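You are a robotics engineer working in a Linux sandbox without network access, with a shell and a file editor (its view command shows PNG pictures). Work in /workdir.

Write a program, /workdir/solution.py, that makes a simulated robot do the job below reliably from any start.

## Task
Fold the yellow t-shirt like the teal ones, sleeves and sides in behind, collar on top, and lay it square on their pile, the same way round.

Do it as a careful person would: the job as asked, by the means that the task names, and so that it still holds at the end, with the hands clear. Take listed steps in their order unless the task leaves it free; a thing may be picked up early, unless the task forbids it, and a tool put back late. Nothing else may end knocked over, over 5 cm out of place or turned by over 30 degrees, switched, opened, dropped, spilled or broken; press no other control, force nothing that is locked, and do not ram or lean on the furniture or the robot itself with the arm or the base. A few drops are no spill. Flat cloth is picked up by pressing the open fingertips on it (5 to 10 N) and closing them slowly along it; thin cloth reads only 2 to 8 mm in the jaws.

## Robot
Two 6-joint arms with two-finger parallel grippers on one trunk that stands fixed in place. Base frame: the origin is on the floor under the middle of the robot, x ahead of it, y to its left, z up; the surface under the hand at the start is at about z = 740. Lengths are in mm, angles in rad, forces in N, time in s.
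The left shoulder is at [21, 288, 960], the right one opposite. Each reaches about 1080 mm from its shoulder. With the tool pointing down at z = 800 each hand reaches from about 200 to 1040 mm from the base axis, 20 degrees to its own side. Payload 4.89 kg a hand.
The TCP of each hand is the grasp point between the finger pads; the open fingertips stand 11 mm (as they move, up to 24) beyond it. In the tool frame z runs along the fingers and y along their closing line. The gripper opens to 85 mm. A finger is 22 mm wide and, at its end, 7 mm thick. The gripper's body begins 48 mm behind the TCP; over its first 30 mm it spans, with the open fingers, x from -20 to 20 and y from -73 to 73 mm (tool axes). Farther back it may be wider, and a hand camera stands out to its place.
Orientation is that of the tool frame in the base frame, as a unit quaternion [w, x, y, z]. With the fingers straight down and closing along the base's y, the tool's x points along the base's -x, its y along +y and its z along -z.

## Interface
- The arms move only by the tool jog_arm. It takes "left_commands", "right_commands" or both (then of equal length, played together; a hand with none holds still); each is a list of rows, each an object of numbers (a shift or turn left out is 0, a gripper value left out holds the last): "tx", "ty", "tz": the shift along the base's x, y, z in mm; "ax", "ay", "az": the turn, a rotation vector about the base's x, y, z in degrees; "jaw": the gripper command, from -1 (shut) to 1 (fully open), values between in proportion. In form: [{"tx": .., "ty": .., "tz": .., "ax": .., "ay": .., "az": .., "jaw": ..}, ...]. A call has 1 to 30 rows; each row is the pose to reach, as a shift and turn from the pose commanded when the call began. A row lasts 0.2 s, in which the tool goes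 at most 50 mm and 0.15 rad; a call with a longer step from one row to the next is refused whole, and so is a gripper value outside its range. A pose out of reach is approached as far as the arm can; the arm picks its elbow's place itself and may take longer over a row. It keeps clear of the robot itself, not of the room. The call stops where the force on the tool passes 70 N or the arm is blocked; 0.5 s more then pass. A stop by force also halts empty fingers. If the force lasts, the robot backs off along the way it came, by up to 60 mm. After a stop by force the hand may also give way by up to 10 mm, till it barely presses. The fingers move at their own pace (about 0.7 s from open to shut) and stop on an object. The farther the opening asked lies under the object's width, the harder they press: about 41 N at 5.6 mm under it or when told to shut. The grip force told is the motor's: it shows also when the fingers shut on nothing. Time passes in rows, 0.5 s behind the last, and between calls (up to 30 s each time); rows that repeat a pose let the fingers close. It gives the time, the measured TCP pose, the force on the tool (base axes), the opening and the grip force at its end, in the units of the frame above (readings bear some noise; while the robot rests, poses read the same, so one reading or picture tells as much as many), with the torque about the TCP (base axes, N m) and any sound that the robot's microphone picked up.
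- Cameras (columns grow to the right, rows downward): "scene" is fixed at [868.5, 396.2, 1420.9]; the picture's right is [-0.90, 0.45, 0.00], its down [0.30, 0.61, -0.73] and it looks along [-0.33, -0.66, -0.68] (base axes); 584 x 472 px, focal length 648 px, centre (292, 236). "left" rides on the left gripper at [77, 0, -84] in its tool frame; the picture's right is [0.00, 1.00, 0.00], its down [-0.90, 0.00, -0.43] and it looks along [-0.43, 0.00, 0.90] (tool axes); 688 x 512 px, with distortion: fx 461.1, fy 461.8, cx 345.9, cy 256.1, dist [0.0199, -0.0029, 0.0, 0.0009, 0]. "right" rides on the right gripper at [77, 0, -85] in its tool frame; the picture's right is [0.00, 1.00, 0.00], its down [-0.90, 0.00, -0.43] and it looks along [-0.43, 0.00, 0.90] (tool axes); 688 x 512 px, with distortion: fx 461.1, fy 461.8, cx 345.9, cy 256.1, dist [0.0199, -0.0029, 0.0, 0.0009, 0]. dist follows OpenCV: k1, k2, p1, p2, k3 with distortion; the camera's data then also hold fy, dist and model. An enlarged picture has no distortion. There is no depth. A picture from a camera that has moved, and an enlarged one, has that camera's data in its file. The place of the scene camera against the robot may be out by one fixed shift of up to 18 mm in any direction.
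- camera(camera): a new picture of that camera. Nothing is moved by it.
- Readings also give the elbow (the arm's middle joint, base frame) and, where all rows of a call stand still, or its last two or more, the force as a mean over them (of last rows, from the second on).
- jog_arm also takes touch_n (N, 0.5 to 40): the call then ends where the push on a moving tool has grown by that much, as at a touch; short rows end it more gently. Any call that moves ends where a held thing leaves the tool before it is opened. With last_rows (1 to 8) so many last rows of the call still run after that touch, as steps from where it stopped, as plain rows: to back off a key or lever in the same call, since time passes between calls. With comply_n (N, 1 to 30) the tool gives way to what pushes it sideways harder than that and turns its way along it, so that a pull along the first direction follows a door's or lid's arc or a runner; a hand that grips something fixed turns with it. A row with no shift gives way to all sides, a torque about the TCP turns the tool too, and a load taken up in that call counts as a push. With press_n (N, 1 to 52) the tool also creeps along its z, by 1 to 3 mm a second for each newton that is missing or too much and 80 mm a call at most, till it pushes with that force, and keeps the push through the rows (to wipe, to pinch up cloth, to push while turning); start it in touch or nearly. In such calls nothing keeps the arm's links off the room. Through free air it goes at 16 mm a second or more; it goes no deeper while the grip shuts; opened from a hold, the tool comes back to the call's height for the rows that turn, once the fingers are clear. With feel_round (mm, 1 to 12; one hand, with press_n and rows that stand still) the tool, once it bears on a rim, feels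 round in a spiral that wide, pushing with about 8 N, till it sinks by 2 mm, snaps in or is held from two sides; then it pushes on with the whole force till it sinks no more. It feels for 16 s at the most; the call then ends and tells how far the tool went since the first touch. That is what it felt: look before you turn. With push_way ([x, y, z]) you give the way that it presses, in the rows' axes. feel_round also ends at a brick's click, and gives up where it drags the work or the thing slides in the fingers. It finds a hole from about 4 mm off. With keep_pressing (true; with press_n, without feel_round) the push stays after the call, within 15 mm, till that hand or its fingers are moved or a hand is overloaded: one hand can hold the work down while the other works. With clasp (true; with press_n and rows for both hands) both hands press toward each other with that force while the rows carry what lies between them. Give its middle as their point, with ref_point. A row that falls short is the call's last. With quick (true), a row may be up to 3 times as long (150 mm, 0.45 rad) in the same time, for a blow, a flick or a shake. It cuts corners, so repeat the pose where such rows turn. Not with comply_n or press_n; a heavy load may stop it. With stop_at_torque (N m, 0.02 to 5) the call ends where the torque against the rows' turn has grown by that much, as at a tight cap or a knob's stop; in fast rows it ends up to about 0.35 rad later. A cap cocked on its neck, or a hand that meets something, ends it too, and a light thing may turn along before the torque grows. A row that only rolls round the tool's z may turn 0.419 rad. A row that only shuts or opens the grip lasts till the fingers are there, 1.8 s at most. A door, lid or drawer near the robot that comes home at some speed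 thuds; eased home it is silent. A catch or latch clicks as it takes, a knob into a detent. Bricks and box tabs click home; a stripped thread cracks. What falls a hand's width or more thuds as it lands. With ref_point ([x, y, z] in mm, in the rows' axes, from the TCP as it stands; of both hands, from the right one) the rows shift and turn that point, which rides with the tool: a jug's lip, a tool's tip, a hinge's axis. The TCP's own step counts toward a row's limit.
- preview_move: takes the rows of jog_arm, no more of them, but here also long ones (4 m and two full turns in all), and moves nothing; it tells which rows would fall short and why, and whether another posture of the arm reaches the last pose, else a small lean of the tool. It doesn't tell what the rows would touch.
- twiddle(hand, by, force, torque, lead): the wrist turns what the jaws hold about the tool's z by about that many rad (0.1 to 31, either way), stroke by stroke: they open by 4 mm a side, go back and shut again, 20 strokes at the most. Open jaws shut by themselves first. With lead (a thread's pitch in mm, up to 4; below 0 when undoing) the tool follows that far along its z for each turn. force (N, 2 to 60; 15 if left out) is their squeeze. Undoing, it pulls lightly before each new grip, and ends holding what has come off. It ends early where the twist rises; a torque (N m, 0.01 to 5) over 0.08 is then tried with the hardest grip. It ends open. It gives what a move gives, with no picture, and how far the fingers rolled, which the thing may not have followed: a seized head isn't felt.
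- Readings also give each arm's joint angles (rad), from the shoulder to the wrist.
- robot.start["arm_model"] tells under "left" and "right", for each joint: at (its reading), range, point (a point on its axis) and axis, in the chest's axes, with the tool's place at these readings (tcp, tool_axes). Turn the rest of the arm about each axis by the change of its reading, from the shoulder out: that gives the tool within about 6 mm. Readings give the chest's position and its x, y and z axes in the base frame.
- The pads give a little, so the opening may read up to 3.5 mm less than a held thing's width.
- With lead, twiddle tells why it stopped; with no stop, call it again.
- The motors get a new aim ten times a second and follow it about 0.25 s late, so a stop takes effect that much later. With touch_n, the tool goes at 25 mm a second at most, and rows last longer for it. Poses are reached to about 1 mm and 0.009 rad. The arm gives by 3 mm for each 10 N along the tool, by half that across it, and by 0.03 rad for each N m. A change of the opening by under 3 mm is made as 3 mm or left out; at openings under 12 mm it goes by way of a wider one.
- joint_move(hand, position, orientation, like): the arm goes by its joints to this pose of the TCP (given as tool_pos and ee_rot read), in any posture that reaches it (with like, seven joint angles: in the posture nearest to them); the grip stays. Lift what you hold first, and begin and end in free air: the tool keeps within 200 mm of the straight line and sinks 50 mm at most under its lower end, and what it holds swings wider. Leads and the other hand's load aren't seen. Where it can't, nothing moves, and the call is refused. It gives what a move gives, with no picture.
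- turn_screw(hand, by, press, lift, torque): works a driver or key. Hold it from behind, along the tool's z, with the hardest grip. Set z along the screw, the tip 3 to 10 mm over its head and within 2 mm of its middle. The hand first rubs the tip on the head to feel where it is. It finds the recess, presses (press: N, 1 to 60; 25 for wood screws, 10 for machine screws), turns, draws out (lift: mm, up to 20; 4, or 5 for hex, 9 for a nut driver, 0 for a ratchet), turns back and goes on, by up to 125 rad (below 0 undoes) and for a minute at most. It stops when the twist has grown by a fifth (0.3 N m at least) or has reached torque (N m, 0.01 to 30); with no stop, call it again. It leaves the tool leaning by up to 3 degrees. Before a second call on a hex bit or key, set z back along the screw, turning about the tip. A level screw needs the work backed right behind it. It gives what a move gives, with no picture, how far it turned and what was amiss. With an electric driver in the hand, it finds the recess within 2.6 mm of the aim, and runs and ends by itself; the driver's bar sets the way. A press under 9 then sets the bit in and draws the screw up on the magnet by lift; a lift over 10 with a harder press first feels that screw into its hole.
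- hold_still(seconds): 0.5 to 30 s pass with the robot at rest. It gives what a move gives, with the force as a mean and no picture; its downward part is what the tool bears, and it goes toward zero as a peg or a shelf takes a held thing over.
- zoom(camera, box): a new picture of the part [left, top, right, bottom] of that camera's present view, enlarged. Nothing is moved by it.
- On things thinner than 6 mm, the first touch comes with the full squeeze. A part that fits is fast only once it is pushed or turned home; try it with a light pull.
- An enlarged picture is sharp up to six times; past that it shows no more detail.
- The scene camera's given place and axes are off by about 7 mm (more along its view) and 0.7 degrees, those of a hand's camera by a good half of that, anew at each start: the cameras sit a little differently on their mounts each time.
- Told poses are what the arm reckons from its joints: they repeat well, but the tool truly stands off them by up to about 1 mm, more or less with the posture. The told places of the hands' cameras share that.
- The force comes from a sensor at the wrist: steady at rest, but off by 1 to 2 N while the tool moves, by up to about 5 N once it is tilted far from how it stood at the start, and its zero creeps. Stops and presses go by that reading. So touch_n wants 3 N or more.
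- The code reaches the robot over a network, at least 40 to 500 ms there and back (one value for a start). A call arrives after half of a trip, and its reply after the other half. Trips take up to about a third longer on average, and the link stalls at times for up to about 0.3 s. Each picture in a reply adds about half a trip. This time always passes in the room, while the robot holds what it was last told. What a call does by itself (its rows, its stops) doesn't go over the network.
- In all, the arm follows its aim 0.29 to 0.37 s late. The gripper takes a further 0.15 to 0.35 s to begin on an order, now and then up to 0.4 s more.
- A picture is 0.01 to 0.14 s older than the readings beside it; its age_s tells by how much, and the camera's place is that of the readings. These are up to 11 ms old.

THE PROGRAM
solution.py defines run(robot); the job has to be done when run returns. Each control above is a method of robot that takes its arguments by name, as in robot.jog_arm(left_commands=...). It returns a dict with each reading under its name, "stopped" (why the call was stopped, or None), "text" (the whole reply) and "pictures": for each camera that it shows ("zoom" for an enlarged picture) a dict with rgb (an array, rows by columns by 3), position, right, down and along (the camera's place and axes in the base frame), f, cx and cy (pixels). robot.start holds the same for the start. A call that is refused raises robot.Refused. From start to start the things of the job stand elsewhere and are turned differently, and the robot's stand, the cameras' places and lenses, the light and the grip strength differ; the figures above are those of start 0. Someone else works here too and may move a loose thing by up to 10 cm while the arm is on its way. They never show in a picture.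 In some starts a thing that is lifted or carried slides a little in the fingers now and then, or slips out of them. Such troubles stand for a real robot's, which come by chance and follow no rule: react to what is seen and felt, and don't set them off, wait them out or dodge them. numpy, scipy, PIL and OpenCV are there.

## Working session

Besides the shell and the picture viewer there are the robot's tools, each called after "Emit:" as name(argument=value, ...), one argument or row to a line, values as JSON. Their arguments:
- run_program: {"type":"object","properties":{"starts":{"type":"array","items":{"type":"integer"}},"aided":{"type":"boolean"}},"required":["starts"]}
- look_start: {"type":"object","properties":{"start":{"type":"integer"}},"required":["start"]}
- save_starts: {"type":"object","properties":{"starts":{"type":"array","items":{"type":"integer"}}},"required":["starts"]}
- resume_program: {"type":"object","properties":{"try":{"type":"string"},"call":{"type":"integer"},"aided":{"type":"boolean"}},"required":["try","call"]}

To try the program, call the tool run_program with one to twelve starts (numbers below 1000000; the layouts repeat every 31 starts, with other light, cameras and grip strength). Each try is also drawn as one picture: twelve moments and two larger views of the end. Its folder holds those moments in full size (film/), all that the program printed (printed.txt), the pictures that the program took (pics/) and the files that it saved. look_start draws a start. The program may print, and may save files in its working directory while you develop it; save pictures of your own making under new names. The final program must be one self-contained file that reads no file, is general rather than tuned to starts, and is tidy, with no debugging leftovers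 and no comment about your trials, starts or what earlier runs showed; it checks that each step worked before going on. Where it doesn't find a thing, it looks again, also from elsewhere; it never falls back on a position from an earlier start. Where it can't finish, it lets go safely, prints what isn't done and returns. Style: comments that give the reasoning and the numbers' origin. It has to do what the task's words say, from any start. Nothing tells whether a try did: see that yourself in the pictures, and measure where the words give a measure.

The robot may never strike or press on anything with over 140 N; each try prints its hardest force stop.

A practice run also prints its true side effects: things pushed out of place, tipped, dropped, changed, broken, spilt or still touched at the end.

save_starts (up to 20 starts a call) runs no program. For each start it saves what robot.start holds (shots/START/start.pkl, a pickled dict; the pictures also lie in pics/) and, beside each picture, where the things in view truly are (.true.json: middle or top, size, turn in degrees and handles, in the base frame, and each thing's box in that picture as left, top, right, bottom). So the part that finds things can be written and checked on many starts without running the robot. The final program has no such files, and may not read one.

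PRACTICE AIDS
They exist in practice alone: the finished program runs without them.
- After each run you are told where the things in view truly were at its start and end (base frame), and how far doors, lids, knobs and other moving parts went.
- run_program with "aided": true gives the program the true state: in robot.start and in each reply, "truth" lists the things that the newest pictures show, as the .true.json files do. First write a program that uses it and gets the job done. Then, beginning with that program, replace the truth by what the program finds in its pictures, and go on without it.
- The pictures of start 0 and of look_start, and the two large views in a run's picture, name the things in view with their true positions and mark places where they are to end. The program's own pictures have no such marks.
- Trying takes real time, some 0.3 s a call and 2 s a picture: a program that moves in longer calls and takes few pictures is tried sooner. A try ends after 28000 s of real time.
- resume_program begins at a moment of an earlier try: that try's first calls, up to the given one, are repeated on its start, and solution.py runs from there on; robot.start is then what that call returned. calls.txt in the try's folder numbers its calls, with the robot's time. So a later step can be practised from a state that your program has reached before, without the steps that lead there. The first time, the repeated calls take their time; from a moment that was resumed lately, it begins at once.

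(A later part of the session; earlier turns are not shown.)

```bash
cd /workdir && wc -l src/*.py && cat src/e_job.py
```

```text
   74 src/a_head.py
  316 src/b_arms.py
  292 src/c_vision.py
  267 src/d_plan.py
  357 src/e_job.py
 1306 total
# ---------------------------------------------------------------- the job

class Job:
    STEPS = 60  # seven do the job; the rest are for doing things again

    def __init__(self, robot):
        self.robot, self.space = robot, Space()
        self.arms = Arms(robot, self.space)
        self.planner = None
        self.spot = None      # where the shirt is to be looked for
        self.folding = None   # its frame, once it has lain flat
        self.line = None      # the station where it was last let go, while it is being opened
        self.laid = None      # the point where its hem was last let go, while it is being spread
        self.rounds = self.lays = self.folds = self.misses = 0  # how often each has come up in a row

    @property
    def pile(self):
        return self.space.pile

    # ------------------------------------------------------------ looking

    def shot(self, camera):
        return View(self.robot.camera(camera=camera)["pictures"][camera])

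    def viewpoint(self, point, yaw=None, height=580.0, hands=HANDS):
        """The hand and pose that show a point from most nearly above, the other arm parked."""
        options = []
        for hand in hands:
            yaws = [arm_bearing(hand, point)] if yaw is None else [near_yaw(hand, point, yaw + turn) for turn in (0, -20, 20)]
            poses, costs = [], []
            for (k, heading), rise, slant in itertools.product(enumerate(yaws), (0, -40, -80), range(-8, 41, 6)):
                # The camera sits 77 mm to the side of the fingers and 108 mm behind their tips,
                # and looks 25.5 degrees across them. The point is put 5 degrees over the
                # picture's middle, away from the fingers.
                pose = np.r_[0, 0, 0, heading, (slant + 5 - 25.5) * unit(heading)]
                camera = at(point - (height + rise) * np.tan(np.radians(slant)) * unit(heading), TABLE + height + rise)
                pose[:3] = camera - rotation(pose).apply([77, 0, -108])
                poses.append(pose)
                costs.append(abs(slant) - 0.15 * rise + 6 * (k > 0) + norm(point - BASE[hand][:2]) / 100)
            poses = np.array(poses)
            room = self.space.pair(*(poses if h == hand else PARK[h][None] for h in HANDS)).ravel()
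            costs = np.array(costs) + 5 * np.maximum(10 - room, 0)
            options.append((costs.min(), hand, poses[costs.argmin()]))
        return cheapest(options)[1:]

    def look(self, point, yaw=None, height=580.0):
        hand, pose = self.viewpoint(point, yaw, height)
        self.arms.travel({hand: pose}, opening=85)
        return self.shot(hand)

    def survey(self):
        """Map the table from four pairs of places, which together show all that is in reach."""
        views = []
        for x, y in ((420, 380), (760, 420), (720, 160), (400, 160)):
            self.arms.travel({hand: self.viewpoint(np.array([x, SIDE[hand] * y]), 0, hands=[hand])[1]
                              for hand in HANDS}, opening=85)
            views += [self.shot(hand) for hand in HANDS]
        piles = [outline for outline in (view.pile() for view in views) if outline]
        shirts = [outline for outline in (view.shirt() for view in views) if outline]
        if not shirts or not (piles or self.pile):
            raise Setback("the yellow shirt or the teal pile is not in view")
        if piles and not (self.pile and self.ground(shirts[0].centre, 100) > TABLE):
            self.space.pile = Pile(max(piles, key=lambda outline: (outline.whole, outline.area)))
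        self.spot = max(shirts, key=lambda outline: (outline.whole, outline.area)).centre
        self.planner = Planner(self.space, TableMap(views))

    def find_pile(self):
        """Measure the pile from close above; again, if it is not where it was."""
        for _ in range(3):
            outline = self.look(self.pile.centre, height=500).pile()
            if outline is None:
                break
            before, self.space.pile = self.pile, Pile(outline)
            note("pile", self.pile.centre, self.pile.frame.heading, self.pile.length, self.pile.width)  # DEV
            if norm(self.pile.centre - before.centre) < 40:
                return
        self.planner = None
        raise Setback("the pile is not where it was")

    def ground(self, point, margin=15):
        return PILE_TOP if self.pile.covers(point, margin) else TABLE

    def off_pile(self, point, shirt):
        """The point, moved toward the shirt's middle if the open fingers would come down on the pile's edge."""
        inward = (shirt.centre - point) / norm(shirt.centre - point)
        return next((near for near in point + np.outer(range(0, 41, 4), inward) if not self.pile.covers(near, 34)), point)

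    def find_shirt(self):
        """The shirt's outline. While it is being folded, the picture is lined up with it."""
        for _ in range(2):
            if self.ground(self.spot) > TABLE:
                view = self.look(self.spot, height=480)
                shirt = view.shirt(PILE_TOP + 12)
            else:
                view = self.look(self.spot, self.folding and self.folding.heading + 180)
                shirt = view.shirt()
            if shirt is None or self.planner.table.outdated(view):
                self.planner = None
                raise Setback("the table is not as it was")
            moved, self.spot = norm(shirt.centre - self.spot), shirt.centre
            if moved < (90 if shirt.whole else 30):
                break
        note("shirt", shirt.centre.round(), round(shirt.area), shirt.whole)  # DEV
        return shirt

    # ------------------------------------------------------------ handling cloth

    def pinch(self, plan, gap=30.0, least=1.3):
        """Press the open fingertips on the cloth where a plan begins and close them along it. A grip under
        1.3 mm is one layer, which does not bear the shirt. After a miss they take a wider bite and press harder."""
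        note("plan", round(plan.cost), round(plan.room), {h: [np.round(p[k]).astype(int).tolist() for k in (0, -1)] for h, p in plan.paths.items()})  # DEV
        if plan.room < LEAST_ROOM:
            raise Setback("the arms have no room for the next step")
        gap, force = min(gap + 9 * min(self.misses, 3), 66), 10 if self.misses else 7
        self.arms.travel({hand: path[0] + 45 * LIFT for hand, path in plan.paths.items()}, opening=gap)
        self.arms.follow({hand: [path[0] + 7 * LIFT] for hand, path in plan.paths.items()}, step=25, touch_n=10)
        rows = [jog_row(np.zeros(3), np.zeros(3), gap * share) for share in (1, 1, 0.5, 0)]
        self.arms.jog(press_n=force, push_way=[0, 0, -1], **{hand + "_commands": rows for hand in plan.paths})
        if not all(least < self.arms.width(hand) < 15 for hand in plan.paths):
            self.misses += 1
            raise Setback("a pinch took too little cloth")
        self.misses = 0

    def release(self, hands):
        """Open just enough to free the cloth without pushing it about."""
        self.arms.set_jaws({hand: min(self.arms.width(hand) + 20, 85) for hand in hands})
        self.arms.withdraw(hands)

    def carry(self, paths, step, first=1):
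        """Follow paths with the pinched cloth and let go at their end. Tells whether the grips held."""
        self.arms.follow({hand: path[first:] for hand, path in paths.items()}, step)
        held = all(map(self.arms.holds, paths))
        self.release(paths)
        note("held", held)  # DEV
        return held

    def let_go(self):
        """Lower what the hands still hold, and free them."""
        poses = {hand: self.arms.pose(hand) for hand in HANDS if self.arms.width(hand) < 15}
        if poses:
            with contextlib.suppress(Setback):
                self.arms.follow({hand: [pose - max(pose[2] - LOW_TRAVEL, 0) * LIFT] for hand, pose in poses.items()}, step=25)
            with contextlib.suppress(Setback):
                self.release(poses)

    def stretch(self):
        """Draw the hands apart till the cloth is taut (4 N), and give their station, eased off a little."""
        def present():
            left, right = (self.arms.pose(hand) for hand in HANDS)
            return between(left[:2], right[:2], left[2])

        line, span = present()[3:5]
        steps = np.arange(1, max(3, 1 + int((CUFF_SPAN + 100 - span) / 30)))
        self.arms.jog(touch_n=4, **{hand + "_commands": [
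            jog_row(at(SIDE[hand] * 15 * k * unit(line), 0), np.zeros(3), None) for k in steps] for hand in HANDS})
        note("stretch", span, present()[4])  # DEV
        return present() - [0, 0, 0, 0, 32, 0]

    # ------------------------------------------------------------ from a heap to a flat shirt

    def fetch(self, shirt):
        """Bring a shirt that two hands cannot open where it lies to the bench, hanging loose."""
        note("FETCH")  # DEV
        point, self.line, self.rounds = shirt.centre, None, 0
        if self.ground(point) > TABLE:
            point = point + 50 * self.pile.frame.axes[0]
        if shirt.depth(point) < 15:
            point = shirt.grip_near(shirt.points[norm(shirt.points - point).argmin()])
        plan = self.planner.fetch(point, self.ground(point, 34) + 5)
        self.pinch(plan, gap=48)
        self.spot = self.planner.benches[0][1].point(LENGTH / 2, 0)
        self.carry(plan.paths, 45)

    def open_by_ends(self, shirt):
        """Hang the shirt by two far ends and lay it out. The cuffs are the pair that leaves the hem open.
        If the last pair did not, what hung lowest then is a cuff or a hem corner: it is taken next, with
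        the point farthest from it. From nearly any pair, that leads to the cuffs or the hem within a few rounds."""
        apart = norm(shirt.points[:, None] - shirt.points)
        first = apart.max(1).argmax() if self.line is None else np.abs(
            (shirt.points - self.line[:2]) @ unit(self.line[3] + 90)).argmax()
        grips = [self.off_pile(shirt.grip_near(shirt.points[k], 28 + 8 * self.misses), shirt)
                 for k in (first, apart[first].argmax())]
        note("OPEN", grips)  # DEV
        pinches = [pinch for pinch in (between(*grips), between(*grips[::-1])) if abs(pinch[3] - 90) < 115]
        self.rounds += 1
        if pinches[0][4] < 140 or self.misses > 2 or self.rounds > 8 or max(map(self.ground, grips)) > TABLE:
            return self.fetch(shirt)
        plan, end, way = min((self.planner.swap(pinch, CUFF_SPAN, CUFF_DROP, False) for pinch in pinches),
                             key=lambda option: option[0].cost)
        if plan.room < LEAST_ROOM:
            return self.fetch(shirt)
        self.pinch(plan)
        self.spot, self.line, self.laid = end[:2] - 150 * unit(way), None, None
        # The stretch is a plain shift, so it is made with a lean that has room at both of its ends.
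        lifts = [{hand: path[1:3] + [np.r_[path[k][:4], path[lean][4:]] for k in (2, 3)]
                  for hand, path in plan.paths.items()} for lean in (3, 2)]
        lift = max(lifts, key=lambda paths: min(self.space.along(paths), 10))
        self.arms.follow({hand: path[:-1] for hand, path in lift.items()})
        paths = {hand: path[3:] for hand, path in plan.paths.items()}
        if all(map(self.arms.holds, HANDS)):
            raised = self.stretch()
            end[4] = min(raised[4], CUFF_SPAN + 25)
            paths = self.planner.carry([raised] + lay_from(raised, CUFF_DROP, end, way), begin=self.arms.poses()).paths
            if P.get("dropopen"): self.arms.set_jaws({P.pop("dropopen"): 40})  # DEV
        if self.carry(paths, 45):
            self.line = end

    def spread(self, shirt, hem, first, second):
        """Hang the shirt by its hem and lay it on the bench. For it to land face down, the right hand needs
        the corner left of the heading if it lies face down now, else the other. Where the arms would
        have to cross for that, it is first laid where they need not."""
        inset = INSET + 4 * self.misses
        grips = [self.off_pile(corner + inset * (hem.axes[0] + side * hem.axes[1]), shirt)
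                 for corner, side in ((first, -1), (second, 1))]
        if not face_up(shirt, hem):
            grips.reverse()
        pinch = between(*grips)
        # The hem gives, and lies smoother for a light pull.
        span = pinch[4] + max(WIDTH + 6 - norm(second - first), 0)
        note("SPREAD", pinch.round(), "face up", face_up(shirt, hem))  # DEV
        plan, end, way = self.planner.benching(pinch, span)
        if plan.room < LEAST_ROOM:
            note("swap", plan.room)  # DEV
            plan, end, way = self.planner.swap(between(*grips[::-1]), span, HEM_DROP, True)
        if plan.room < LEAST_ROOM or self.misses > 2:
            return self.open_by_ends(shirt)
        self.pinch(plan)
        self.spot, self.line = end[:2] - (LENGTH / 2 - INSET) * unit(way), None
        self.lays += 1
        if P.get("drophem"):  # DEV
            self.arms.follow({h: p[1:4] for h, p in plan.paths.items()}); self.arms.set_jaws({P.pop("drophem"): 40}); return self.carry(plan.paths, 45, 4)  # DEV
        self.laid = end[:2] if self.carry(plan.paths, 45) else None

    # ------------------------------------------------------------ from a flat shirt to the pile

    def turn_over(self, moves, way, height, slack, gap=30.0):
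        plan = self.planner.fold(moves, way, height, slack)
        self.pinch(plan, gap)
        self.carry(plan.paths, 30)

    def side_moves(self, shirt, side):
        """The moves that turn in what is still out of one side: its hem corner, its cuff or both."""
        frame, moves = self.folding, []

        def move(point, half):
            return side_move(frame, side, *frame.local(self.off_pile(point, shirt)) * [1, side], half)

        # The folded shirt spreads by about 10 mm when it is lifted, so the strip is made narrower than the pile.
        half = P.get("half", 88)
        hem, _ = frame.ends(shirt, side * 110, 20)
        corner = frame.edge(shirt, side, max(hem, 0) + 35, 10)[0]
        if corner > half + 25:
            moves.append(move(frame.point(max(hem, 0) + 24, side * (corner - 16 - 3 * self.misses)), P.get("hhalf", 86)))
        local = frame.local(shirt.points) * [1, side]
        tip = np.where(local[:, 0] > 220, local[:, 1], 0).argmax()
        if local[tip, 1] > half + 25:
            # The pinch and the bend take up about 10 mm of the sleeve's length.
            moves.append(move(shirt.grip_near(shirt.points[tip], 42 + 6 * self.misses), half + 5))
        return moves

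    def halve(self, strip):
        """Turn the hem up so that the fold comes 224 mm below the collar's top; it grows to the pile's
        229 mm when it is hung by that fold. The pinch and the bend take up 12 mm."""
        frame = self.folding
        landing = 2 * (frame.ends(strip)[1] - P.get("folded", 224)) - 12
        moves = []
        for side in (1, -1):
            across = side * (frame.edge(strip, side, frame.ends(strip)[0] + 35)[0] - 22)
            along = frame.ends(strip, across, 8)[0] + INSET + 3 * self.misses
            moves.append((frame.point(along, across), frame.point(landing - along, across)))
        self.turn_over(moves, frame.heading + 180, 26, 30, gap=36)

    def stack(self, packet):
        frame = self.folding
        fold = np.array([frame.ends(packet, across, 10)[0] for across in (65, -65)])
        self.find_pile()
        plan = self.planner.stacking(Frame(frame.point(fold.mean(), 0), frame.heading), frame.widths(packet, fold.mean() + 30)[0])
        # Both outer fingers have to come down beside the fold, also where it lies askew. All its layers
        # read 6.5 mm or more; with fewer, the collar's half would sag from the other hand.
        self.pinch(plan, 2 * (FOLD_INSET + P.get("beside", 9)) + min(np.ptp(fold), 15), least=max(6.4 - self.misses, 2))
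        self.spot, self.folding = self.pile.centre, None
        # In one go and briskly: while it hangs, the sides slowly swing open.
        self.carry(plan.paths, [49, 49] + [P.get("sstep", 70)] * 3 + [P.get("lstep", 49)] * 6)

    def fold(self, shirt):
        """Do the fold that the outline calls for. Tells whether it called for one."""
        frame = self.folding
        begin, top = frame.ends(shirt)
        self.folds += 1
        if self.folds > 9 or not top - begin > 150:
            return False
        whole = top - begin > LENGTH - 50
        # A hem corner that is bunched ends up inside, so the strip is judged from above it.
        along = np.linspace(begin + (100 if whole else 25), top - 65, 13)
        note("FOLD", np.round([begin, top]), [frame.edge(shirt, side, along).round().tolist() for side in (1, -1)])  # DEV
        for side in (1, -1):
            moves = self.side_moves(shirt, side) if whole else []
            if moves:
                self.turn_over(moves, frame.heading + 90 * side, 20, 60)
                return True
        # Both sides are in. Only a strip or packet near the pile's size can end up neat.
        if not np.all(np.abs(frame.widths(shirt, along) - 175) < 30):
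            return False
        self.folding = frame.centred(shirt, along)
        if whole:
            self.halve(shirt)
        elif abs(top - begin - 222) < 35:
            self.stack(shirt)
        else:
            return False
        return True

    # ------------------------------------------------------------ the whole

    def advance(self, shirt):
        """Do the step that the shirt's present state calls for."""
        if self.folding and self.fold(shirt):
            return
        hem = self.folding is None and find_hem(shirt, self.laid)
        # The cameras' scale is good to about 2 %, so a shirt that will not lie any wider is taken as it is.
        body = hem and not face_up(shirt, hem[0]) and body_frame(shirt, hem[0], min(4 + 5 * self.lays, 24))
        self.folding = None
        if body and self.planner.claim_bench(body):
            note("frame", body.origin, body.heading)  # DEV
            self.folding, self.laid = body, None
            self.rounds = self.lays = self.folds = 0
            self.fold(shirt)
        elif hem:
            self.spread(shirt, *hem)
        else:
            self.open_by_ends(shirt)

    def run(self):
        """Work till the shirt lies neatly on the pile, and give what is not done."""
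        undone = ["the shirt is not on the pile"]
        for step in range(P.get("steps", self.STEPS)):
            try:
                if self.planner is None:
                    self.survey()
                shirt = self.find_shirt()
                if self.ground(shirt.centre) > TABLE:
                    undone = self.pile.faults(shirt, spare=0.15 if step < self.STEPS / 3 else 0)
                    note("FAULTS", undone, self.robot.camera(camera="scene").get("truth"))  # DEV
                    if P.pop("redo", 0): undone = ["test"]  # DEV
                    elif P.get("once"): break  # DEV
                    # Taking it off again is only worth it with enough steps left to fold it anew.
                    if not undone or step > self.STEPS * 2 / 3:
                        break
                    undone = ["the shirt is not on the pile"]
                    self.fetch(shirt)
                else:
                    self.advance(shirt)
            except (Setback, self.robot.Refused) as setback:
                print("Setback:", setback)
                note("SETBACK", setback)  # DEV
                self.let_go()
        return undone
```

View /tmp/a.png

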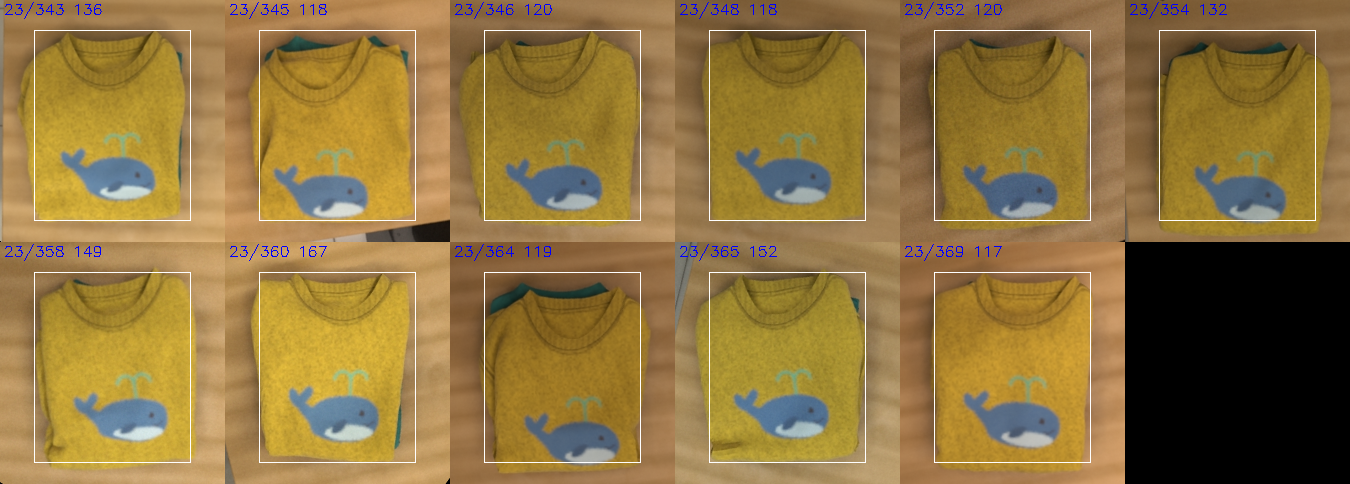

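```bash
cd /workdir && cat src/a_head.py src/b_arms.py
```

```text
"""Fold the yellow t-shirt and lay it square on the teal pile.

1. Survey the table: the free top, the pile and the shirt.
2. Open the heap: hang it by two far ends, stretch it and lay it down, till the hem shows.
3. Hang it by the hem corners and lay it flat, face down, collar toward the robot.
4. Turn each side in by its cuff and hem corner, then turn the hem up to the shoulders.
5. Lift the packet by that fold and lay it on the pile, which turns it face up.

Every step is chosen from a new picture, so one that failed is repeated or leads back to an
earlier one. Lengths are in mm and angles in degrees, in the base frame.
"""
import collections
import contextlib
import itertools

import cv2
import numpy as np
from scipy import ndimage
from scipy.spatial.transform import Rotation

HANDS = ("left", "right")
UP = np.array([0.0, 0.0, 1.0])
TABLE = 740.0       # the table top, as given; pinches feel for it by force
TIP = 24.0          # the shut fingertips stand this far beyond the TCP
TRAVEL = 900.0      # fingertip height that clears a heap (110 mm)
LOW_TRAVEL = 815.0  # and one that still clears the pile

# The shirt, measured lying flat.
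LENGTH, WIDTH = 425.0, 312.0
INSET = 18.0  # a pinch this far in from an edge has cloth under both fingers
HEM_SPAN, HEM_DROP = WIDTH - 2 * INSET, LENGTH - INSET  # between hem pinches, and hanging below them
CUFF_SPAN, CUFF_DROP = 445.0, 295.0                     # the same for pinches at the cuffs
FOLD_INSET, PACKET_DROP = 15.0, 212.0                   # the folded shirt: pinched so far from its fold, it hangs so long

# The pile: two folded shirts of 21 mm each. From above, its outline is that of the upper one's
# rounded sides, halfway up that shirt.
PILE_TOP, PILE_EDGE = TABLE + 42, TABLE + 30
P = {}  # DEV


def note(*a):  # DEV
    import re  # DEV
    with open("log.txt", "a") as f:  # DEV
        print(re.sub(r"np.float\d+|(?<=\.\d\d)\d+", "", " ".join(map(str, a)).replace("\n", "")), file=f)  # DEV


class Setback(Exception):
    """A step did not come off; the shirt has to be looked at anew."""


def unit(angle):
    return np.array([np.cos(np.radians(angle)), np.sin(np.radians(angle))])


def bearing(vector):
    return float(np.degrees(np.arctan2(vector[1], vector[0])))


def wrap(angle):
    return (angle + 180.0) % 360.0 - 180.0


def norm(vector):
    return np.linalg.norm(vector, axis=-1)


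def left_of(vector):
    return np.array([-vector[1], vector[0]])


def at(point, z):
    return np.array([point[0], point[1], z], float)


# ---------------------------------------------------------------- arm model
# A pose is [x, y, z, yaw, lean x, lean y]: the place of the shut fingertips, the turn about
# the vertical (the jaws close across that bearing, the camera trails it) and the lean of the
# fingers from straight down, as an angle along the way they point.

LIFT = np.array([0, 0, 1.0, 0, 0, 0])
DOWN = Rotation.from_quat([0, 1, 0, 0])
# Base axes and link lengths as robot.start["arm_model"] gives them. Both wrists stand 134 mm
# inward of their arm's plane, and the last joint turns by 175 degrees either way.
BASE = {"left": np.array([60.0, 420.0, 960.0]), "right": np.array([60.0, -420.0, 960.0])}
INWARD = {"left": -1.0, "right": 1.0}
UPPER_ARM, FOREARM, WRIST_OFFSET, WRIST_LINK, WRIST_TO_TCP = 425.0, 392.0, 134.0, 100.0, 242.0
MOST_ROLL = 170.0
PARK = {"left": np.array([490.0, 600, 1030, 20, 0, 0]), "right": np.array([490.0, -600, 1030, -20, 0, 0])}


def rotation(pose):
    pose = np.asarray(pose, float)
    zero = np.zeros(pose.shape[:-1])
    lean = Rotation.from_rotvec(np.stack([pose[..., 5], -pose[..., 4], zero], -1), degrees=True)
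    return lean * Rotation.from_rotvec(np.stack([zero, zero, pose[..., 3]], -1), degrees=True) * DOWN


def tcp(pose):
    return pose[..., :3] - TIP * rotation(pose).apply(UP)


def arm_bearing(hand, point):
    return bearing(np.asarray(point)[:2] - BASE[hand][:2])


def middle_yaw(hand, point):
    """The yaw at which the last joint stands in the middle of its range: the bearing of the arm's plane."""
    radius = max(norm(point[:2] - BASE[hand][:2]), WRIST_OFFSET)
    return arm_bearing(hand, point) - INWARD[hand] * np.degrees(np.arcsin(WRIST_OFFSET / radius))


def near_yaw(hand, point, yaw):
    """The same yaw, counted from that middle."""
    middle = middle_yaw(hand, point)
    return middle + wrap(yaw - middle)


def arm_shape(hand, poses):
    """Balls that cover the arm in each pose, their radii, and the room (mm) that the pose
    leaves to the arm's limits, the robot's body, the table and the wall."""
    x, y, z = rotation(poses).as_matrix().transpose(2, 0, 1)
    base, tip = BASE[hand], poses[:, :3]
    wrist = tip - (TIP + WRIST_TO_TCP) * z
    out = wrist - base
    radius = np.maximum(norm(out[:, :2]), WRIST_OFFSET + 1)
    swing = np.arctan2(out[:, 1], out[:, 0]) - INWARD[hand] * np.arcsin(WRIST_OFFSET / radius)
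    ahead = np.stack([np.cos(swing), np.sin(swing), 0 * swing], 1)
    across = np.cross(UP, ahead)
    side = INWARD[hand] * across
    link = np.cross(z, across)
    link /= norm(link)[:, None] + 1e-9
    knuckle = wrist - WRIST_LINK * link
    forward, rise = ((knuckle - base) * ahead).sum(1), knuckle[:, 2] - base[2]
    span = np.hypot(forward, rise)
    lift = np.arctan2(rise, forward) + np.arccos(
        np.clip((UPPER_ARM ** 2 + span ** 2 - FOREARM ** 2) / (2 * UPPER_ARM * span), -1, 1))
    upward = np.cos(lift)[:, None] * ahead + np.sin(lift)[:, None] * UP
    column, shoulder, elbow = np.tile(base, (len(poses), 1)), base + 144 * side, base + UPPER_ARM * upward
    # (from, to, radius, balls); the radii are a little over what preview_move lets pass.
    parts = [(column - 160 * UP, column + 20 * UP, 72, 4), (shoulder, shoulder + 53 * upward, 78, 2),
             (shoulder + 106 * upward, elbow + 144 * side, 58, 7), (elbow + 177 * side, elbow - 25 * side, 80, 4),
             (elbow, knuckle - 127 * side, 46, 9), (knuckle - 132 * side, knuckle - 27 * side, 64, 4),
             (knuckle - 30 * link, wrist, 43, 5), (wrist - 58 * z, tip - 100 * z, 43, 7),
             (tip - 84 * z - 35 * y, tip - 84 * z + 35 * y, 25, 3),
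             (tip - 120 * z - 30 * x, tip - 120 * z + 85 * x, 22, 5), (tip - 50 * z, tip - 15 * z, 18, 2)]
    balls = np.concatenate([np.linspace(a, b, n, axis=1) for a, b, _, n in parts], 1)
    radii = np.concatenate([np.full(n, float(r)) for _, _, r, n in parts])
    root, moving, hand_end = slice(0, 13), slice(13, -2), slice(30, None)
    own = (norm(balls[:, root, None] - balls[:, None, hand_end]) - radii[root, None] - radii[hand_end]).min((1, 2))
    # The beam that carries the arms ends at x = 160 and z = 798.
    beam = (norm(np.maximum(balls[:, hand_end, ::2] - [160, 798], 0)) - radii[hand_end]).min(1)
    table = (balls[:, moving, 2] - radii[moving]).min(1) - TABLE
    # The table is 790 mm deep and may begin 190 mm ahead, with a wall behind it.
    wall = np.maximum(960, tip[:, 0] + 125) - (balls[:, :, 0] + radii).max(1)
    roll = poses[:, 3] - np.degrees(swing)
    roll += wrap(np.degrees(np.arctan2(-(link * y).sum(1), -(link * x).sum(1))) - roll)
    room = np.min([UPPER_ARM + FOREARM - span - 8, span - 190, radius - 190, own - 10, beam - 13, table - 10, wall,
                   3 * (MOST_ROLL - np.abs(roll))], 0)
    return balls, radii, room


ANY_LEAN = np.array([[0, 0]] + [size * unit(way) for size in (14, 28, 42, 56) for way in range(0, 360, 45)])


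def stop(hand, point, z, yaw, flat, liked):
    """The poses to choose from at one point of a path, each with how its lean and yaw differ from the liked
    ones. With flat, both fingertips have to meet the cloth together, so the hand may lean only about the
    line that the jaws close along. Else the yaw yields to the last joint's range; cloth bears a twist."""
    twist = 0.0
    if flat:
        leans = liked + np.outer([0, 8, -8, 16, -16, 24, -24, 32, -32, 40, -40], unit(yaw))
    else:
        leans = np.vstack([np.outer([1, 0.75, 0.5], liked), ANY_LEAN])
        turned = yaw - middle_yaw(hand, point)
        twist = np.clip(turned, 12 - MOST_ROLL, MOST_ROLL - 12) - turned
    return np.c_[np.tile([point[0], point[1], z, yaw + twist], (len(leans), 1)), leans, leans - liked,
                 np.full(len(leans), twist)]


def fixed(pose):
    return np.r_[pose, 0, 0, 0][None]


Plan = collections.namedtuple("Plan", "cost room paths")
LEAST_ROOM = -12.0  # the arm model is about that much on the safe side


def cheapest(options):
    return min(options, key=lambda option: option[0])


class Space:
    """The room that the arms have to their limits, to each other and to the pile."""

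    def __init__(self):
        self.pile = None
        self.wanted = 15.0  # room worth leaning the hand for; it grows if the robot ever falls short

    def arm(self, hand, poses):
        balls, radii, room = arm_shape(hand, poses)
        if self.pile:
            # Nothing stops the robot at the pile, so each mm counts threefold there.
            beyond = np.dstack([self.pile.beyond(balls[..., :2]) - 12, balls[..., 2] - PILE_TOP])
            room = np.minimum(room, 3 * (norm(np.maximum(beyond, 0)) - radii).min(1))
        return balls, radii, room

    def pair(self, left_poses, right_poses):
        """Room for every pairing of a left and a right pose."""
        (a, radii, room_a), (b, _, room_b) = self.arm("left", left_poses), self.arm("right", right_poses)
        a, b = a.reshape(-1, 3).astype(np.float32), b.reshape(-1, 3).astype(np.float32)
        apart = np.sqrt(np.maximum((a * a).sum(1)[:, None] + (b * b).sum(1) - 2 * a @ b.T, 0))
        apart = apart.reshape(len(left_poses), len(radii), len(right_poses), len(radii))
        gap = ((apart - radii.astype(np.float32)).min(3) - radii[:, None]).min(1)
        return np.minimum(gap, np.minimum(room_a[:, None], room_b))

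    def along(self, paths):
        """The least room on the straight pieces of two paths of equal length."""
        (a, radii, room_a), (b, _, room_b) = (self.arm(hand, np.concatenate(
            np.linspace(paths[hand][:-1] or paths[hand], paths[hand][1:] or paths[hand], 7))) for hand in HANDS)
        return float(min((norm(a[:, :, None] - b[:, None]) - radii[:, None] - radii).min(), room_a.min(), room_b.min()))

    def postures(self, left_stops, right_stops):
        """Pick one pose at each stop for both hands, as near the liked lean and as steady as room allows
        (dynamic programming)."""
        total, back = None, []
        for k, (left, right) in enumerate(zip(left_stops, right_stops)):
            room = self.pair(left, right)
            cost = (norm(left[:, 6:])[:, None] + norm(right[:, 6:])) * 0.4
            cost += 1.5 * np.maximum(self.wanted - room, 0) + 20 * np.maximum(-room, 0)
            if k:
                change = [norm(now[:, None, 6:] - before[k - 1][:, 6:])
                          for now, before in ((left, left_stops), (right, right_stops))]
                change = [size * (0.1 + size / 80) for size in change]
                by_left = change[0][:, :, None] + total
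                by_right = by_left.min(1)[:, None, :] + change[1]
                back.append((by_left.argmin(1), by_right.argmin(2)))
                cost += by_right.min(2)
            total = cost
        picks = [np.unravel_index(total.argmin(), total.shape)]
        for from_left, from_right in back[::-1]:
            i, j = picks[0]
            picks.insert(0, (from_left[i, from_right[i, j]], from_right[i, j]))
        paths = {"left": [s[i, :6] for s, (i, _) in zip(left_stops, picks)],
                 "right": [s[j, :6] for s, (_, j) in zip(right_stops, picks)]}
        room = self.along(paths)
        return Plan(float(total.min()) + 10 * max(-room, 0), room, paths)


# ---------------------------------------------------------------- motion

def jog_row(shift, turn, opening=None):
    row = dict(zip(("tx", "ty", "tz", "ax", "ay", "az"), map(float, np.r_[shift, turn])))
    if opening is not None:
        row["jaw"] = float(np.clip(opening / 42.5 - 1, -1, 1))
    return row


def commands(poses, opening=None):
    """The arguments of a call that takes each hand from the first of its poses through the others."""
    arguments = {}
    for hand, (first, *others) in poses.items():
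        rows, turn = [], np.zeros(3)
        for pose in others:
            # Past half a turn, a rotation is given the long way round, so that the rows run on without a jump.
            short = (rotation(pose) * rotation(first).inv()).as_rotvec(degrees=True)
            long = short * (1 - 360 / norm(short)) if norm(short) > 1 else short
            turn = short if norm(short - turn) < norm(long - turn) else long
            rows.append(jog_row(tcp(pose) - tcp(first), turn, opening))
        arguments[hand + "_commands"] = rows
    return arguments


class Arms:
    def __init__(self, robot, space):
        self.robot, self.space, self.reading = robot, space, robot.start

    def measured(self, hand):
        w, x, y, z = self.reading[hand + "_ee_rot"]
        return np.array(self.reading[hand + "_tool_pos"], float), Rotation.from_quat([x, y, z, w])

    def pose(self, hand):
        place, turn = self.measured(hand)
        fingers = turn.apply(UP)
        lean = np.degrees(np.arccos(np.clip(-fingers[2], -1, 1))) * unit(bearing(fingers))
        upright = rotation([0, 0, 0, 0, *lean]) * DOWN.inv()
        yaw = bearing((upright.inv() * turn).apply([-1, 0, 0]))
        # The first and the last joint tell which of the yaws that look alike the wrist stands at.
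        # The two arms' axes are mirrored.
        joints = np.degrees(self.reading[hand + "_joint angles"])
        wound = INWARD[hand] * (joints[0] - joints[-1])
        return np.r_[place + TIP * fingers, wound + wrap(yaw - wound), lean]

    def poses(self):
        return {hand: self.pose(hand) for hand in HANDS}

    def width(self, hand):
        return self.reading[hand + "_width"]

    def holds(self, hand):
        """Pinched cloth reads 2 to 8 mm, empty jaws 0."""
        return 0.6 < self.width(hand) < 15

    def jog(self, **arguments):
        self.reading = L = self.robot.jog_arm(**arguments)
        note("   jog", L.get("clock"), *[f"{h[0]} {np.round(self.pose(h)).astype(int)} F{L[h+'_ft_force']} w{L[h+'_width']}" for h in HANDS if h+"_commands" in arguments], L["stopped"] or "", *[(k, L[k]) for k in L if "reach" in k or "sound" in k])  # DEV

    def subdivide(self, paths, step):
        """Poses from the present ones through the paths, step mm apart at the most (one step, or one for each
        piece). A row may go 50 mm and turn 8.6 degrees, so a degree counts 6 mm."""
        rows = {hand: [self.pose(hand)] for hand in paths}
        for poses, length in zip(zip(*paths.values()), np.resize(step, max(map(len, paths.values())))):
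            count = 1
            for hand, pose in zip(paths, poses):
                last = rows[hand][-1]
                turn = np.hypot(pose[3] - last[3], norm(pose[4:] - last[4:]))
                count = max(count, np.ceil(max(norm(tcp(pose) - tcp(last)), 6.3 * turn) / length))
            for hand, pose in zip(paths, poses):
                rows[hand] += list(np.linspace(rows[hand][-1], pose, int(count) + 1)[1:])
        return rows

    def follow(self, paths, step=46.0, opening=None, **options):
        """Move the hands together through their poses."""
        rows = self.subdivide(paths, step)
        if np.max(step) > 50:
            options["quick"] = True
        while max(map(len, rows.values())) > 1:
            sent = {hand: np.array(poses[:31]) for hand, poses in rows.items()}
            held = [hand for hand in paths if self.holds(hand)]
            self.jog(**commands(sent, opening), **options)
            off = np.max([norm(poses[:, :3] - self.pose(hand)[:3]) for hand, poses in sent.items()], 0)
            if self.reading["stopped"] and "touch_n" in options:
                return
            if self.reading["stopped"] and not all(map(self.holds, held)):
                # The cloth left a hand. The path ends over free table, so it is still the way to put it down.
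                return self.follow({hand: poses[min(off.argmin() + 1, len(poses) - 1):] for hand, poses in rows.items()})
            if self.reading["stopped"] or off[-1] > 15:
                self.space.wanted = min(self.space.wanted + 10, 45)
                raise Setback("a move fell short: " + (self.reading["stopped"] or "out of reach"))
            rows = {hand: poses[30:] for hand, poses in rows.items()}

    def passes(self, paths):
        """Whether the robot finds the paths in reach. It takes long rows for that, but only 30."""
        rows = self.subdivide(paths, 250)
        try:
            text = self.robot.preview_move(**commands(rows))["text"]
        except self.robot.Refused as refusal:
            note("preview refused", refusal)  # DEV
            return False
        if "fall short" in text: note("preview", text[:150])  # DEV
        return "fall short" not in text

    def take_best(self, ways, opening=None):
        """Follow the first of the ways (for both hands) that has room and that the robot finds in reach."""
        now = self.poses()
        rooms = [self.space.along({hand: [now[hand]] + way[hand] for hand in HANDS}) for way in ways]
        order = sorted(range(len(ways)), key=lambda k: -min(rooms[k], 9) // 3)
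        passing = (k for k in order if rooms[k] > min(max(rooms), 0) - 25 and self.passes(ways[k]))
        pick = next(passing, order[0])
        if pick or rooms[pick] < 3: note("way", pick, round(rooms[pick]))  # DEV
        self.follow(ways[pick], opening=opening)

    def set_jaws(self, openings):
        self.jog(**{hand + "_commands": [jog_row(np.zeros(3), np.zeros(3), opening)] for hand, opening in openings.items()})

    def withdraw(self, hands):
        """Draw the fingers back out of the cloth: along their length where there is room, else more steeply."""
        ways = []
        for height, share in itertools.product((60, 25), (1, 0.5, 0, -0.5)):
            goal = self.poses()
            for hand in hands:
                goal[hand][:3] += at(-45 * share * rotation(goal[hand]).apply(UP), height)
            ways.append({hand: [goal[hand]] for hand in HANDS})
        self.take_best(ways)

    def travel(self, goals, opening):
        """Bring the empty hands to poses, over the things on the table; a hand without one is parked.
        Where they are in each other's way, they go one by one, by way of their parking places,
        or rise and sink slantwise from their own sides."""
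        now, goal = self.poses(), {**PARK, **goals}
        ways = [[]] if all(norm(now[hand][:2] - goal[hand][:2]) < 40 for hand in HANDS) else []
        for slant, height in itertools.product((0, 0.2), (TRAVEL, LOW_TRAVEL)):
            start, end = ({hand: np.r_[pose[:2] + slant * (PARK[hand] - pose)[:2], max(pose[2], height), pose[3:]]
                           for hand, pose in poses.items()} for poses in (now, goal))
            ways.append([start, end])
            for hand, other in (HANDS, HANDS[::-1]):
                ways.append([start, {hand: end[hand], other: start[other]}, end])
                ways.append([start, {hand: start[hand], other: PARK[other]}, {hand: end[hand], other: PARK[other]}, end])
            ways.append([start, PARK, end])
        self.take_best([{hand: [poses[hand] for poses in way + [goal]] for hand in HANDS} for way in ways], opening)
```

```bash
cd /workdir && cat src/c_vision.py
```

```text
# ---------------------------------------------------------------- pictures

def to_pixels(picture, points):
    ray = np.asarray(points, float) - picture["position"]
    depth = np.maximum(ray @ picture["along"], 1.0)
    x, y = (np.clip(ray @ picture[axis] / depth, -2, 2) for axis in ("right", "down"))
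    k1, k2, p1, p2, k3 = picture.get("dist", np.zeros(5))
    r = x * x + y * y
    gain = 1 + r * (k1 + r * (k2 + r * k3))
    x, y = x * gain + 2 * p1 * x * y + p2 * (r + 2 * x * x), y * gain + p1 * (r + 2 * y * y) + 2 * p2 * x * y
    return np.stack([picture["cx"] + picture["f"] * x, picture["cy"] + picture.get("fy", picture["f"]) * y], -1)


def to_plane(picture, pixels, z):
    matrix = np.array([[picture["f"], 0, picture["cx"]], [0, picture.get("fy", picture["f"]), picture["cy"]],
                       [0, 0, 1]])
    flat = cv2.undistortPoints(np.asarray(pixels, float).reshape(-1, 1, 2), matrix,
                               np.asarray(picture.get("dist", np.zeros(5)), float))[:, 0]
    ray = np.outer(flat[:, 0], picture["right"]) + np.outer(flat[:, 1], picture["down"]) + picture["along"]
    return (picture["position"] + ray * ((z - picture["position"][2]) / np.minimum(ray[:, 2:], -0.05)))[:, :2]


class View:
    """One picture, sorted by colour. Ratios of the channels do not change with shade, and
    taking them against the wood of the same picture takes out the camera's colour cast."""

    def __init__(self, picture):
        self.picture = picture
        rgb = cv2.GaussianBlur(picture["rgb"].astype(np.float32), (0, 0), 1.0)
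        self.grey = picture["rgb"].astype(np.float32).mean(2)
        red, green, blue = np.log(rgb + 4).transpose(2, 0, 1)
        cool, pale = green - red, blue - green
        lit = rgb.max(2) > 25
        warm = (rgb.max(2) > 45) & (cool < -0.1) & (pale < -0.27) & (2 * cool - pale < 0.25)
        if warm.mean() > 0.03:
            cool, pale = cool - np.median(cool[warm]) - 0.27, pale - np.median(pale[warm]) - 0.47
        # As (cool, pale): wood (-0.27, -0.47), yellow (-0.24, -1.05), teal (0.7, -0.08),
        # the print's blue (0.4, 0.25), floor and robot about (-0.08, -0.08).
        self.yellow = lit & (2 * cool - pale > 0.2) & (pale < -0.62) & (cool < 0.1)
        self.wood = (rgb.max(2) > 40) & (np.abs(2 * cool - pale + 0.07) < 0.14) & (pale < -0.3)
        self.teal = (cool > 0.25) & (pale < 0.4 * cool - 0.15)
        self.blue = lit & (cool > 0.15) & (pale > 0.4 * cool - 0.1)
        # Hidden from view: beyond the frame, and behind the dark fingers that reach in from below.
        dark = (rgb.max(2) < 110) & (pale > -0.3) & (cool < 0.1)
        dark[:len(dark) // 2] = False
        labels, _ = ndimage.label(dark)
        self.hidden = np.isin(labels, labels[-1][labels[-1] > 0])
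        self.hidden[[0, -1]] = self.hidden[:, [0, -1]] = True

    def sample(self, image, points, z, outside=0.0):
        """The image's values where the given points, at height z, show."""
        points = np.asarray(points, float)
        pixels = to_pixels(self.picture, np.concatenate([points, np.full(points.shape[:-1] + (1,), z)], -1))
        return ndimage.map_coordinates(image.astype(np.float32), np.moveaxis(pixels[..., ::-1], -1, 0), order=1,
                                       cval=outside)

    def patch(self, mask, z):
        """The largest patch of a mask as an Outline at height z, or None."""
        mask = cv2.morphologyEx(mask.astype(np.uint8), cv2.MORPH_OPEN, np.ones((3, 3), np.uint8))
        mask = cv2.morphologyEx(mask, cv2.MORPH_CLOSE, np.ones((5, 5), np.uint8))
        contours, _ = cv2.findContours(mask, cv2.RETR_EXTERNAL, cv2.CHAIN_APPROX_NONE)
        pixels = max(contours, key=cv2.contourArea, default=None)
        if pixels is None or cv2.contourArea(pixels) < 1200:
            return None
        pixels = pixels[:, 0]
        cut = ndimage.binary_dilation(self.hidden, iterations=5)[pixels[:, 1], pixels[:, 0]].sum() > 3
        return Outline(to_plane(self.picture, pixels, z), self, whole=not cut)

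    def cloth(self, colour):
        """A shirt's colour together with its print, which may reach the outline."""
        labels, _ = ndimage.label(ndimage.binary_dilation(self.blue, iterations=3))
        mask = colour.copy()
        for label, box in enumerate(ndimage.find_objects(labels), 1):
            spot = labels[box] == label
            rim = ndimage.binary_dilation(spot, iterations=3) & ~spot
            if rim.any() and colour[box][rim].mean() > 0.3:
                mask[box] |= spot
        return mask

    def shirt(self, z=TABLE + 5):
        return self.patch(self.cloth(self.yellow), z)

    def pile(self):
        return self.patch(self.cloth(self.teal), PILE_EDGE)


class Outline:
    """A closed outline, anticlockwise, with a point every 2 mm."""
    SPACING = 2.0

    def __init__(self, points, view, whole):
        if cv2.contourArea(points.astype(np.float32), oriented=True) < 0:
            points = points[::-1]
        points = ndimage.gaussian_filter1d(points, 1.0, axis=0, mode="wrap")
        ring = np.vstack([points, points[:1]])
        run = np.r_[0, np.cumsum(norm(np.diff(ring, axis=0)))]
        even = np.arange(0, run[-1], self.SPACING)
        self.points = np.c_[np.interp(even, run, ring[:, 0]), np.interp(even, run, ring[:, 1])]
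        self.view, self.whole = view, whole
        moments = cv2.moments(self.points.astype(np.float32))
        self.area = moments["m00"]
        self.centre = np.array([moments["m10"], moments["m01"]]) / self.area

    def depth(self, point):
        """How far a point lies inside."""
        return cv2.pointPolygonTest(self.points.astype(np.float32), (float(point[0]), float(point[1])), True)

    def grip_near(self, point, radius=34.0):
        """The middle of the cloth that lies within radius of a point on the outline."""
        offsets = np.mgrid[-radius:radius:3, -radius:radius:3].reshape(2, -1).T
        return np.mean([point + step for step in offsets[norm(offsets) < radius] if self.depth(point + step) > 0], 0)

    def onward(self, index, length):
        return self.points[(index + int(round(length / self.SPACING))) % len(self.points)]

    def corners(self, arm=26, least=50):
        """Indices where the outline turns left by least degrees or more, judged over arm mm."""
        index = np.arange(len(self.points))
        before, after = self.points - self.onward(index, -arm), self.onward(index, arm) - self.points
        turn = np.degrees(np.arctan2(before[:, 0] * after[:, 1] - before[:, 1] * after[:, 0], (before * after).sum(1)))
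        peak = ndimage.maximum_filter1d(turn, int(arm / self.SPACING) * 2 + 1, mode="wrap")
        return index[(turn == peak) & (turn > least)]


class Frame:
    """Axes on a shirt: along from the middle of its hem toward its collar, across to the left of that."""

    def __init__(self, origin, heading):
        self.origin, self.heading = np.asarray(origin, float), float(heading)
        self.axes = np.array([unit(heading), unit(heading + 90)])

    def point(self, along, across):
        return self.origin + np.stack(np.broadcast_arrays(along, across), -1) @ self.axes

    def local(self, points):
        return (points - self.origin) @ self.axes.T

    def edge(self, outline, side, along, reach=4.0):
        """How far the outline reaches out to one side (1 or -1) at each distance along; nan off its ends."""
        local = self.local(outline.points)
        near = np.abs(local[:, 0] - np.reshape(along, (-1, 1))) < reach
        return np.where(near.any(1), np.where(near, side * local[:, 1], -np.inf).max(1), np.nan)

    def ends(self, outline, across=0.0, reach=70.0):
        """Where the outline begins and ends along a lane that reaches to both sides of across."""
        local = self.local(outline.points)
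        along = local[np.abs(local[:, 1] - across) < reach, 0]
        return (along.min(), along.max()) if len(along) else (np.nan, np.nan)

    def widths(self, outline, along):
        return self.edge(outline, 1, along) + self.edge(outline, -1, along)

    def centred(self, outline, along):
        """This frame, moved onto the line midway between the outline's sides."""
        slope, offset = np.polyfit(along, (self.edge(outline, 1, along) - self.edge(outline, -1, along)) / 2, 1)
        return Frame(self.point(0, offset), self.heading + np.degrees(np.arctan(slope)))


def find_hem(shirt, laid=None):
    """The frame and the two corners of the hem, if it lies open: a nearly straight edge as long as
    the shirt is wide, with a seam along it and the body going off squarely from both of its ends.
    If the shirt was just laid down by its hem, at the point laid, that counts in place of the seam."""
    found, count = [], len(shirt.points)
    for i, j in itertools.permutations(shirt.corners(arm=30, least=35), 2):
        a, b = shirt.points[i], shirt.points[j]
        edge = shirt.points[(i + np.arange((j - i) % count)) % count]
        width = norm(b - a)
        if not WIDTH - 65 < width < WIDTH + 25 or len(edge) * shirt.SPACING > 1.25 * width:
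            continue
        frame = Frame((a + b) / 2, bearing(b - a) + 90)
        bow = np.abs(frame.local(edge)[:, 0]).max()
        sides = np.array([frame.edge(shirt, side, [60, 110, 160]) for side in (1, -1)])
        if np.isnan(sides).any():
            continue
        # The seam is a line about 14 mm in, 10 to 20 % darker than the cloth, that keeps its distance from the edge.
        inward = edge[8:-8, None] + np.arange(6, 41, 2)[:, None] * frame.axes[0]
        shade = np.log(shirt.view.sample(shirt.view.grey, inward, TABLE + 4, 1) + 1)
        seam = -np.median(shade - np.median(shade, 1, keepdims=True), 0)[:9].min()
        flaw = bow + np.abs(sides.sum(0) - WIDTH).mean() / 2 + abs(width - WIDTH) / 3 + np.abs(np.diff(sides, axis=0)).mean() / 6
        known = laid is not None and norm(frame.origin - laid) < 60
        found.append((flaw - 600 * (0.07 if known else np.clip(seam - 0.05, 0, 0.07)), frame, a, b))
        note("hem?", a.round(), b.round(), dict(bow=bow, width=width, seam=seam, flaw=flaw), sides.round().tolist())  # DEV
    return cheapest(found)[1:] if found and cheapest(found)[0] < 33 else None


def print_area(shirt, frame, along, z):
    """How much of the print (about 3000 square mm of blue on the chest) shows between two distances along."""
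    grid = np.meshgrid(np.arange(*along, 4), np.arange(-80, 80, 4))
    return 16 * shirt.view.sample(shirt.view.blue, frame.point(*grid), z).sum()


def face_up(shirt, hem):
    return print_area(shirt, hem, (170, 310), TABLE + 4) > 1200


def body_frame(shirt, hem, tolerance):
    """The frame midway between the side seams, if the shirt lies flat: full width from the hem to the
    armpits, full length (but for a hem that is turned up), and both shoulders out."""
    along = np.arange(30, 191, 10)
    widths = hem.widths(shirt, along)
    note("body", hem.widths(shirt, along).round(), hem.ends(shirt), shirt.area)  # DEV
    if not (np.all(np.abs(widths - WIDTH) < 20 + tolerance) and widths.mean() > WIDTH - tolerance
            and np.ptp(hem.ends(shirt)) > LENGTH - 25 - tolerance):
        return None
    frame = hem.centred(shirt, along)
    sleeves = [frame.edge(shirt, side, 310, reach=70)[0] for side in (1, -1)]
    note("sleeves", sleeves)  # DEV
    return frame if np.min(sleeves) > WIDTH / 2 + 20 - tolerance else None


def find_collar(shirt, frame, z):
    """Where across the frame the collar shows on a folded shirt, or None. Its front seam is a dark
    arc, 120 mm wide, whose lowest point lies 60 to 80 mm below the shirt's end."""
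    end, angles = frame.ends(shirt, reach=150)[1], np.radians(np.arange(-65, 66, 5))
    along, across = np.mgrid[end - 30:end + 15:2, -50:51:2][..., None]
    seam, cloth = (np.log(1 + shirt.view.sample(shirt.view.grey, frame.point(
        along - radius * np.cos(angles), across + radius * np.sin(angles)), z)) for radius in (61, 67))
    darkness = np.minimum(cloth - seam, 0.2).mean(-1)
    return across.flat[darkness.argmax()] if darkness.max() > 0.09 else None


class Pile:
    """The top teal shirt: its size, and a frame from the middle of its folded end toward its collar."""

    def __init__(self, outline):
        centre, size, turn = cv2.minAreaRect(outline.points.astype(np.float32))
        heading = turn + 90 * (size[1] > size[0])
        self.length, self.width, self.centre = max(size), min(size), np.array(centre)
        along, across = np.meshgrid(np.arange(-100, 101, 5), np.arange(-70, 71, 5))
        blue = outline.view.sample(outline.view.blue, Frame(centre, heading).point(along, across), PILE_EDGE)
        # The print is on the half away from the collar.
        heading += 180 * ((blue * along).sum() > 0)
        self.frame = Frame(self.centre - self.length / 2 * unit(heading), wrap(heading))

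    def beyond(self, points):
        """How far points lie beyond the pile's ends and beyond its sides."""
        return np.abs(self.frame.local(points) - [self.length / 2, 0]) - [self.length / 2, self.width / 2]

    def covers(self, point, margin):
        return norm(np.maximum(self.beyond(point), 0)) < margin

    def faults(self, shirt, spare):
        """What keeps a shirt that lies on the pile from being neat. The task allows 25 mm in size and
        at the edges and 15 mm sticking out; the share spare of that is left for the camera's error."""
        limit, overhang = 25 * (1 - spare), 15 * (1 - spare / 2)
        near, far = self.frame.ends(shirt, reach=150)
        sides = np.array([self.frame.edge(shirt, side, np.linspace(near + 20, far - 45, 12)) for side in (1, -1)])
        usual, most = np.median(sides, 1), sides.max(1)
        # The rounded sides of the teal shirts reach about 5 mm beyond the outline that they show.
        length, width = self.length + 10, self.width + 10
        sizes = np.r_[far - near - length, usual.sum() - width, most.sum() - width]
        offsets = np.r_[near + 5, far + 5 - length, usual - width / 2, most - width / 2]
        teal = shirt.view.patch(shirt.view.teal, PILE_EDGE - 10)
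        uncovered = teal is not None and min(map(shirt.depth, teal.points)) < -35
        collar = find_collar(shirt, self.frame, PILE_TOP + 20)
        found = {
            "its size differs from the pile's": np.abs(sizes).max() > limit,
            "its edges are off the pile's": np.abs(offsets).max() > limit or uncovered,
            "something sticks out": np.abs(sides - usual[:, None]).max() > overhang,
            "its collar is not in the middle": collar is None or abs(collar - (usual[0] - usual[1]) / 2) > limit,
            "its front is not on top, the way round of the pile": print_area(shirt, self.frame, (0, 110), PILE_TOP + 20) < 1800,
        }
        note("RESULT", np.round([near, far]), sides.round().tolist(), offsets.round(), "size", round(far - near - length), round(usual.sum() - width), round(most.sum() - width), "collar", collar, "print", print_area(shirt, self.frame, (0, 110), PILE_TOP + 20), "teal", teal and min(map(shirt.depth, teal.points)))  # DEV
        return [fault for fault, present in found.items() if present]


class TableMap:
    """Where the table top is bare (or bears only the shirt), on a 10 mm grid."""
    X, Y = np.arange(100.0, 1300, 10), np.arange(-1100.0, 1100, 10)

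    def __init__(self, views):
        grid = np.stack(np.meshgrid(self.X, self.Y, indexing="ij"), -1)
        # Seen from beside the table, its legs pass for top as well; so the views vote.
        seen = [view.sample(~ndimage.binary_dilation(view.hidden, iterations=8), grid, TABLE) > 0.5 for view in views]
        bare = [view.sample(view.wood | view.cloth(view.yellow), grid, TABLE) > 0.5 for view in views]
        free = np.sum(np.logical_and(seen, bare), 0) > 0.7 * np.sum(seen, 0)
        free = ndimage.binary_closing(free, np.ones((3, 3)), iterations=2)
        labels, _ = ndimage.label(ndimage.binary_opening(free, iterations=2))
        self.free = labels == 1 + np.argmax(np.bincount(labels.ravel(), minlength=2)[1:])
        self.margins = 10 * (ndimage.distance_transform_edt(self.free) - ndimage.distance_transform_edt(~self.free))

    def margin(self, points):
        """How far points lie inside the free top."""
        cells = (np.asarray(points) - [self.X[0], self.Y[0]]) / 10
        return ndimage.map_coordinates(self.margins, np.moveaxis(cells, -1, 0), order=1, cval=-200.0) - 5

    def outdated(self, view):
        """Whether the pile shows where the table was bare: someone has moved it."""
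        clear = np.stack(np.meshgrid(self.X, self.Y, indexing="ij"), -1)[self.margins > 25]
        return view.sample(view.teal, clear, PILE_EDGE).sum() > 15
```

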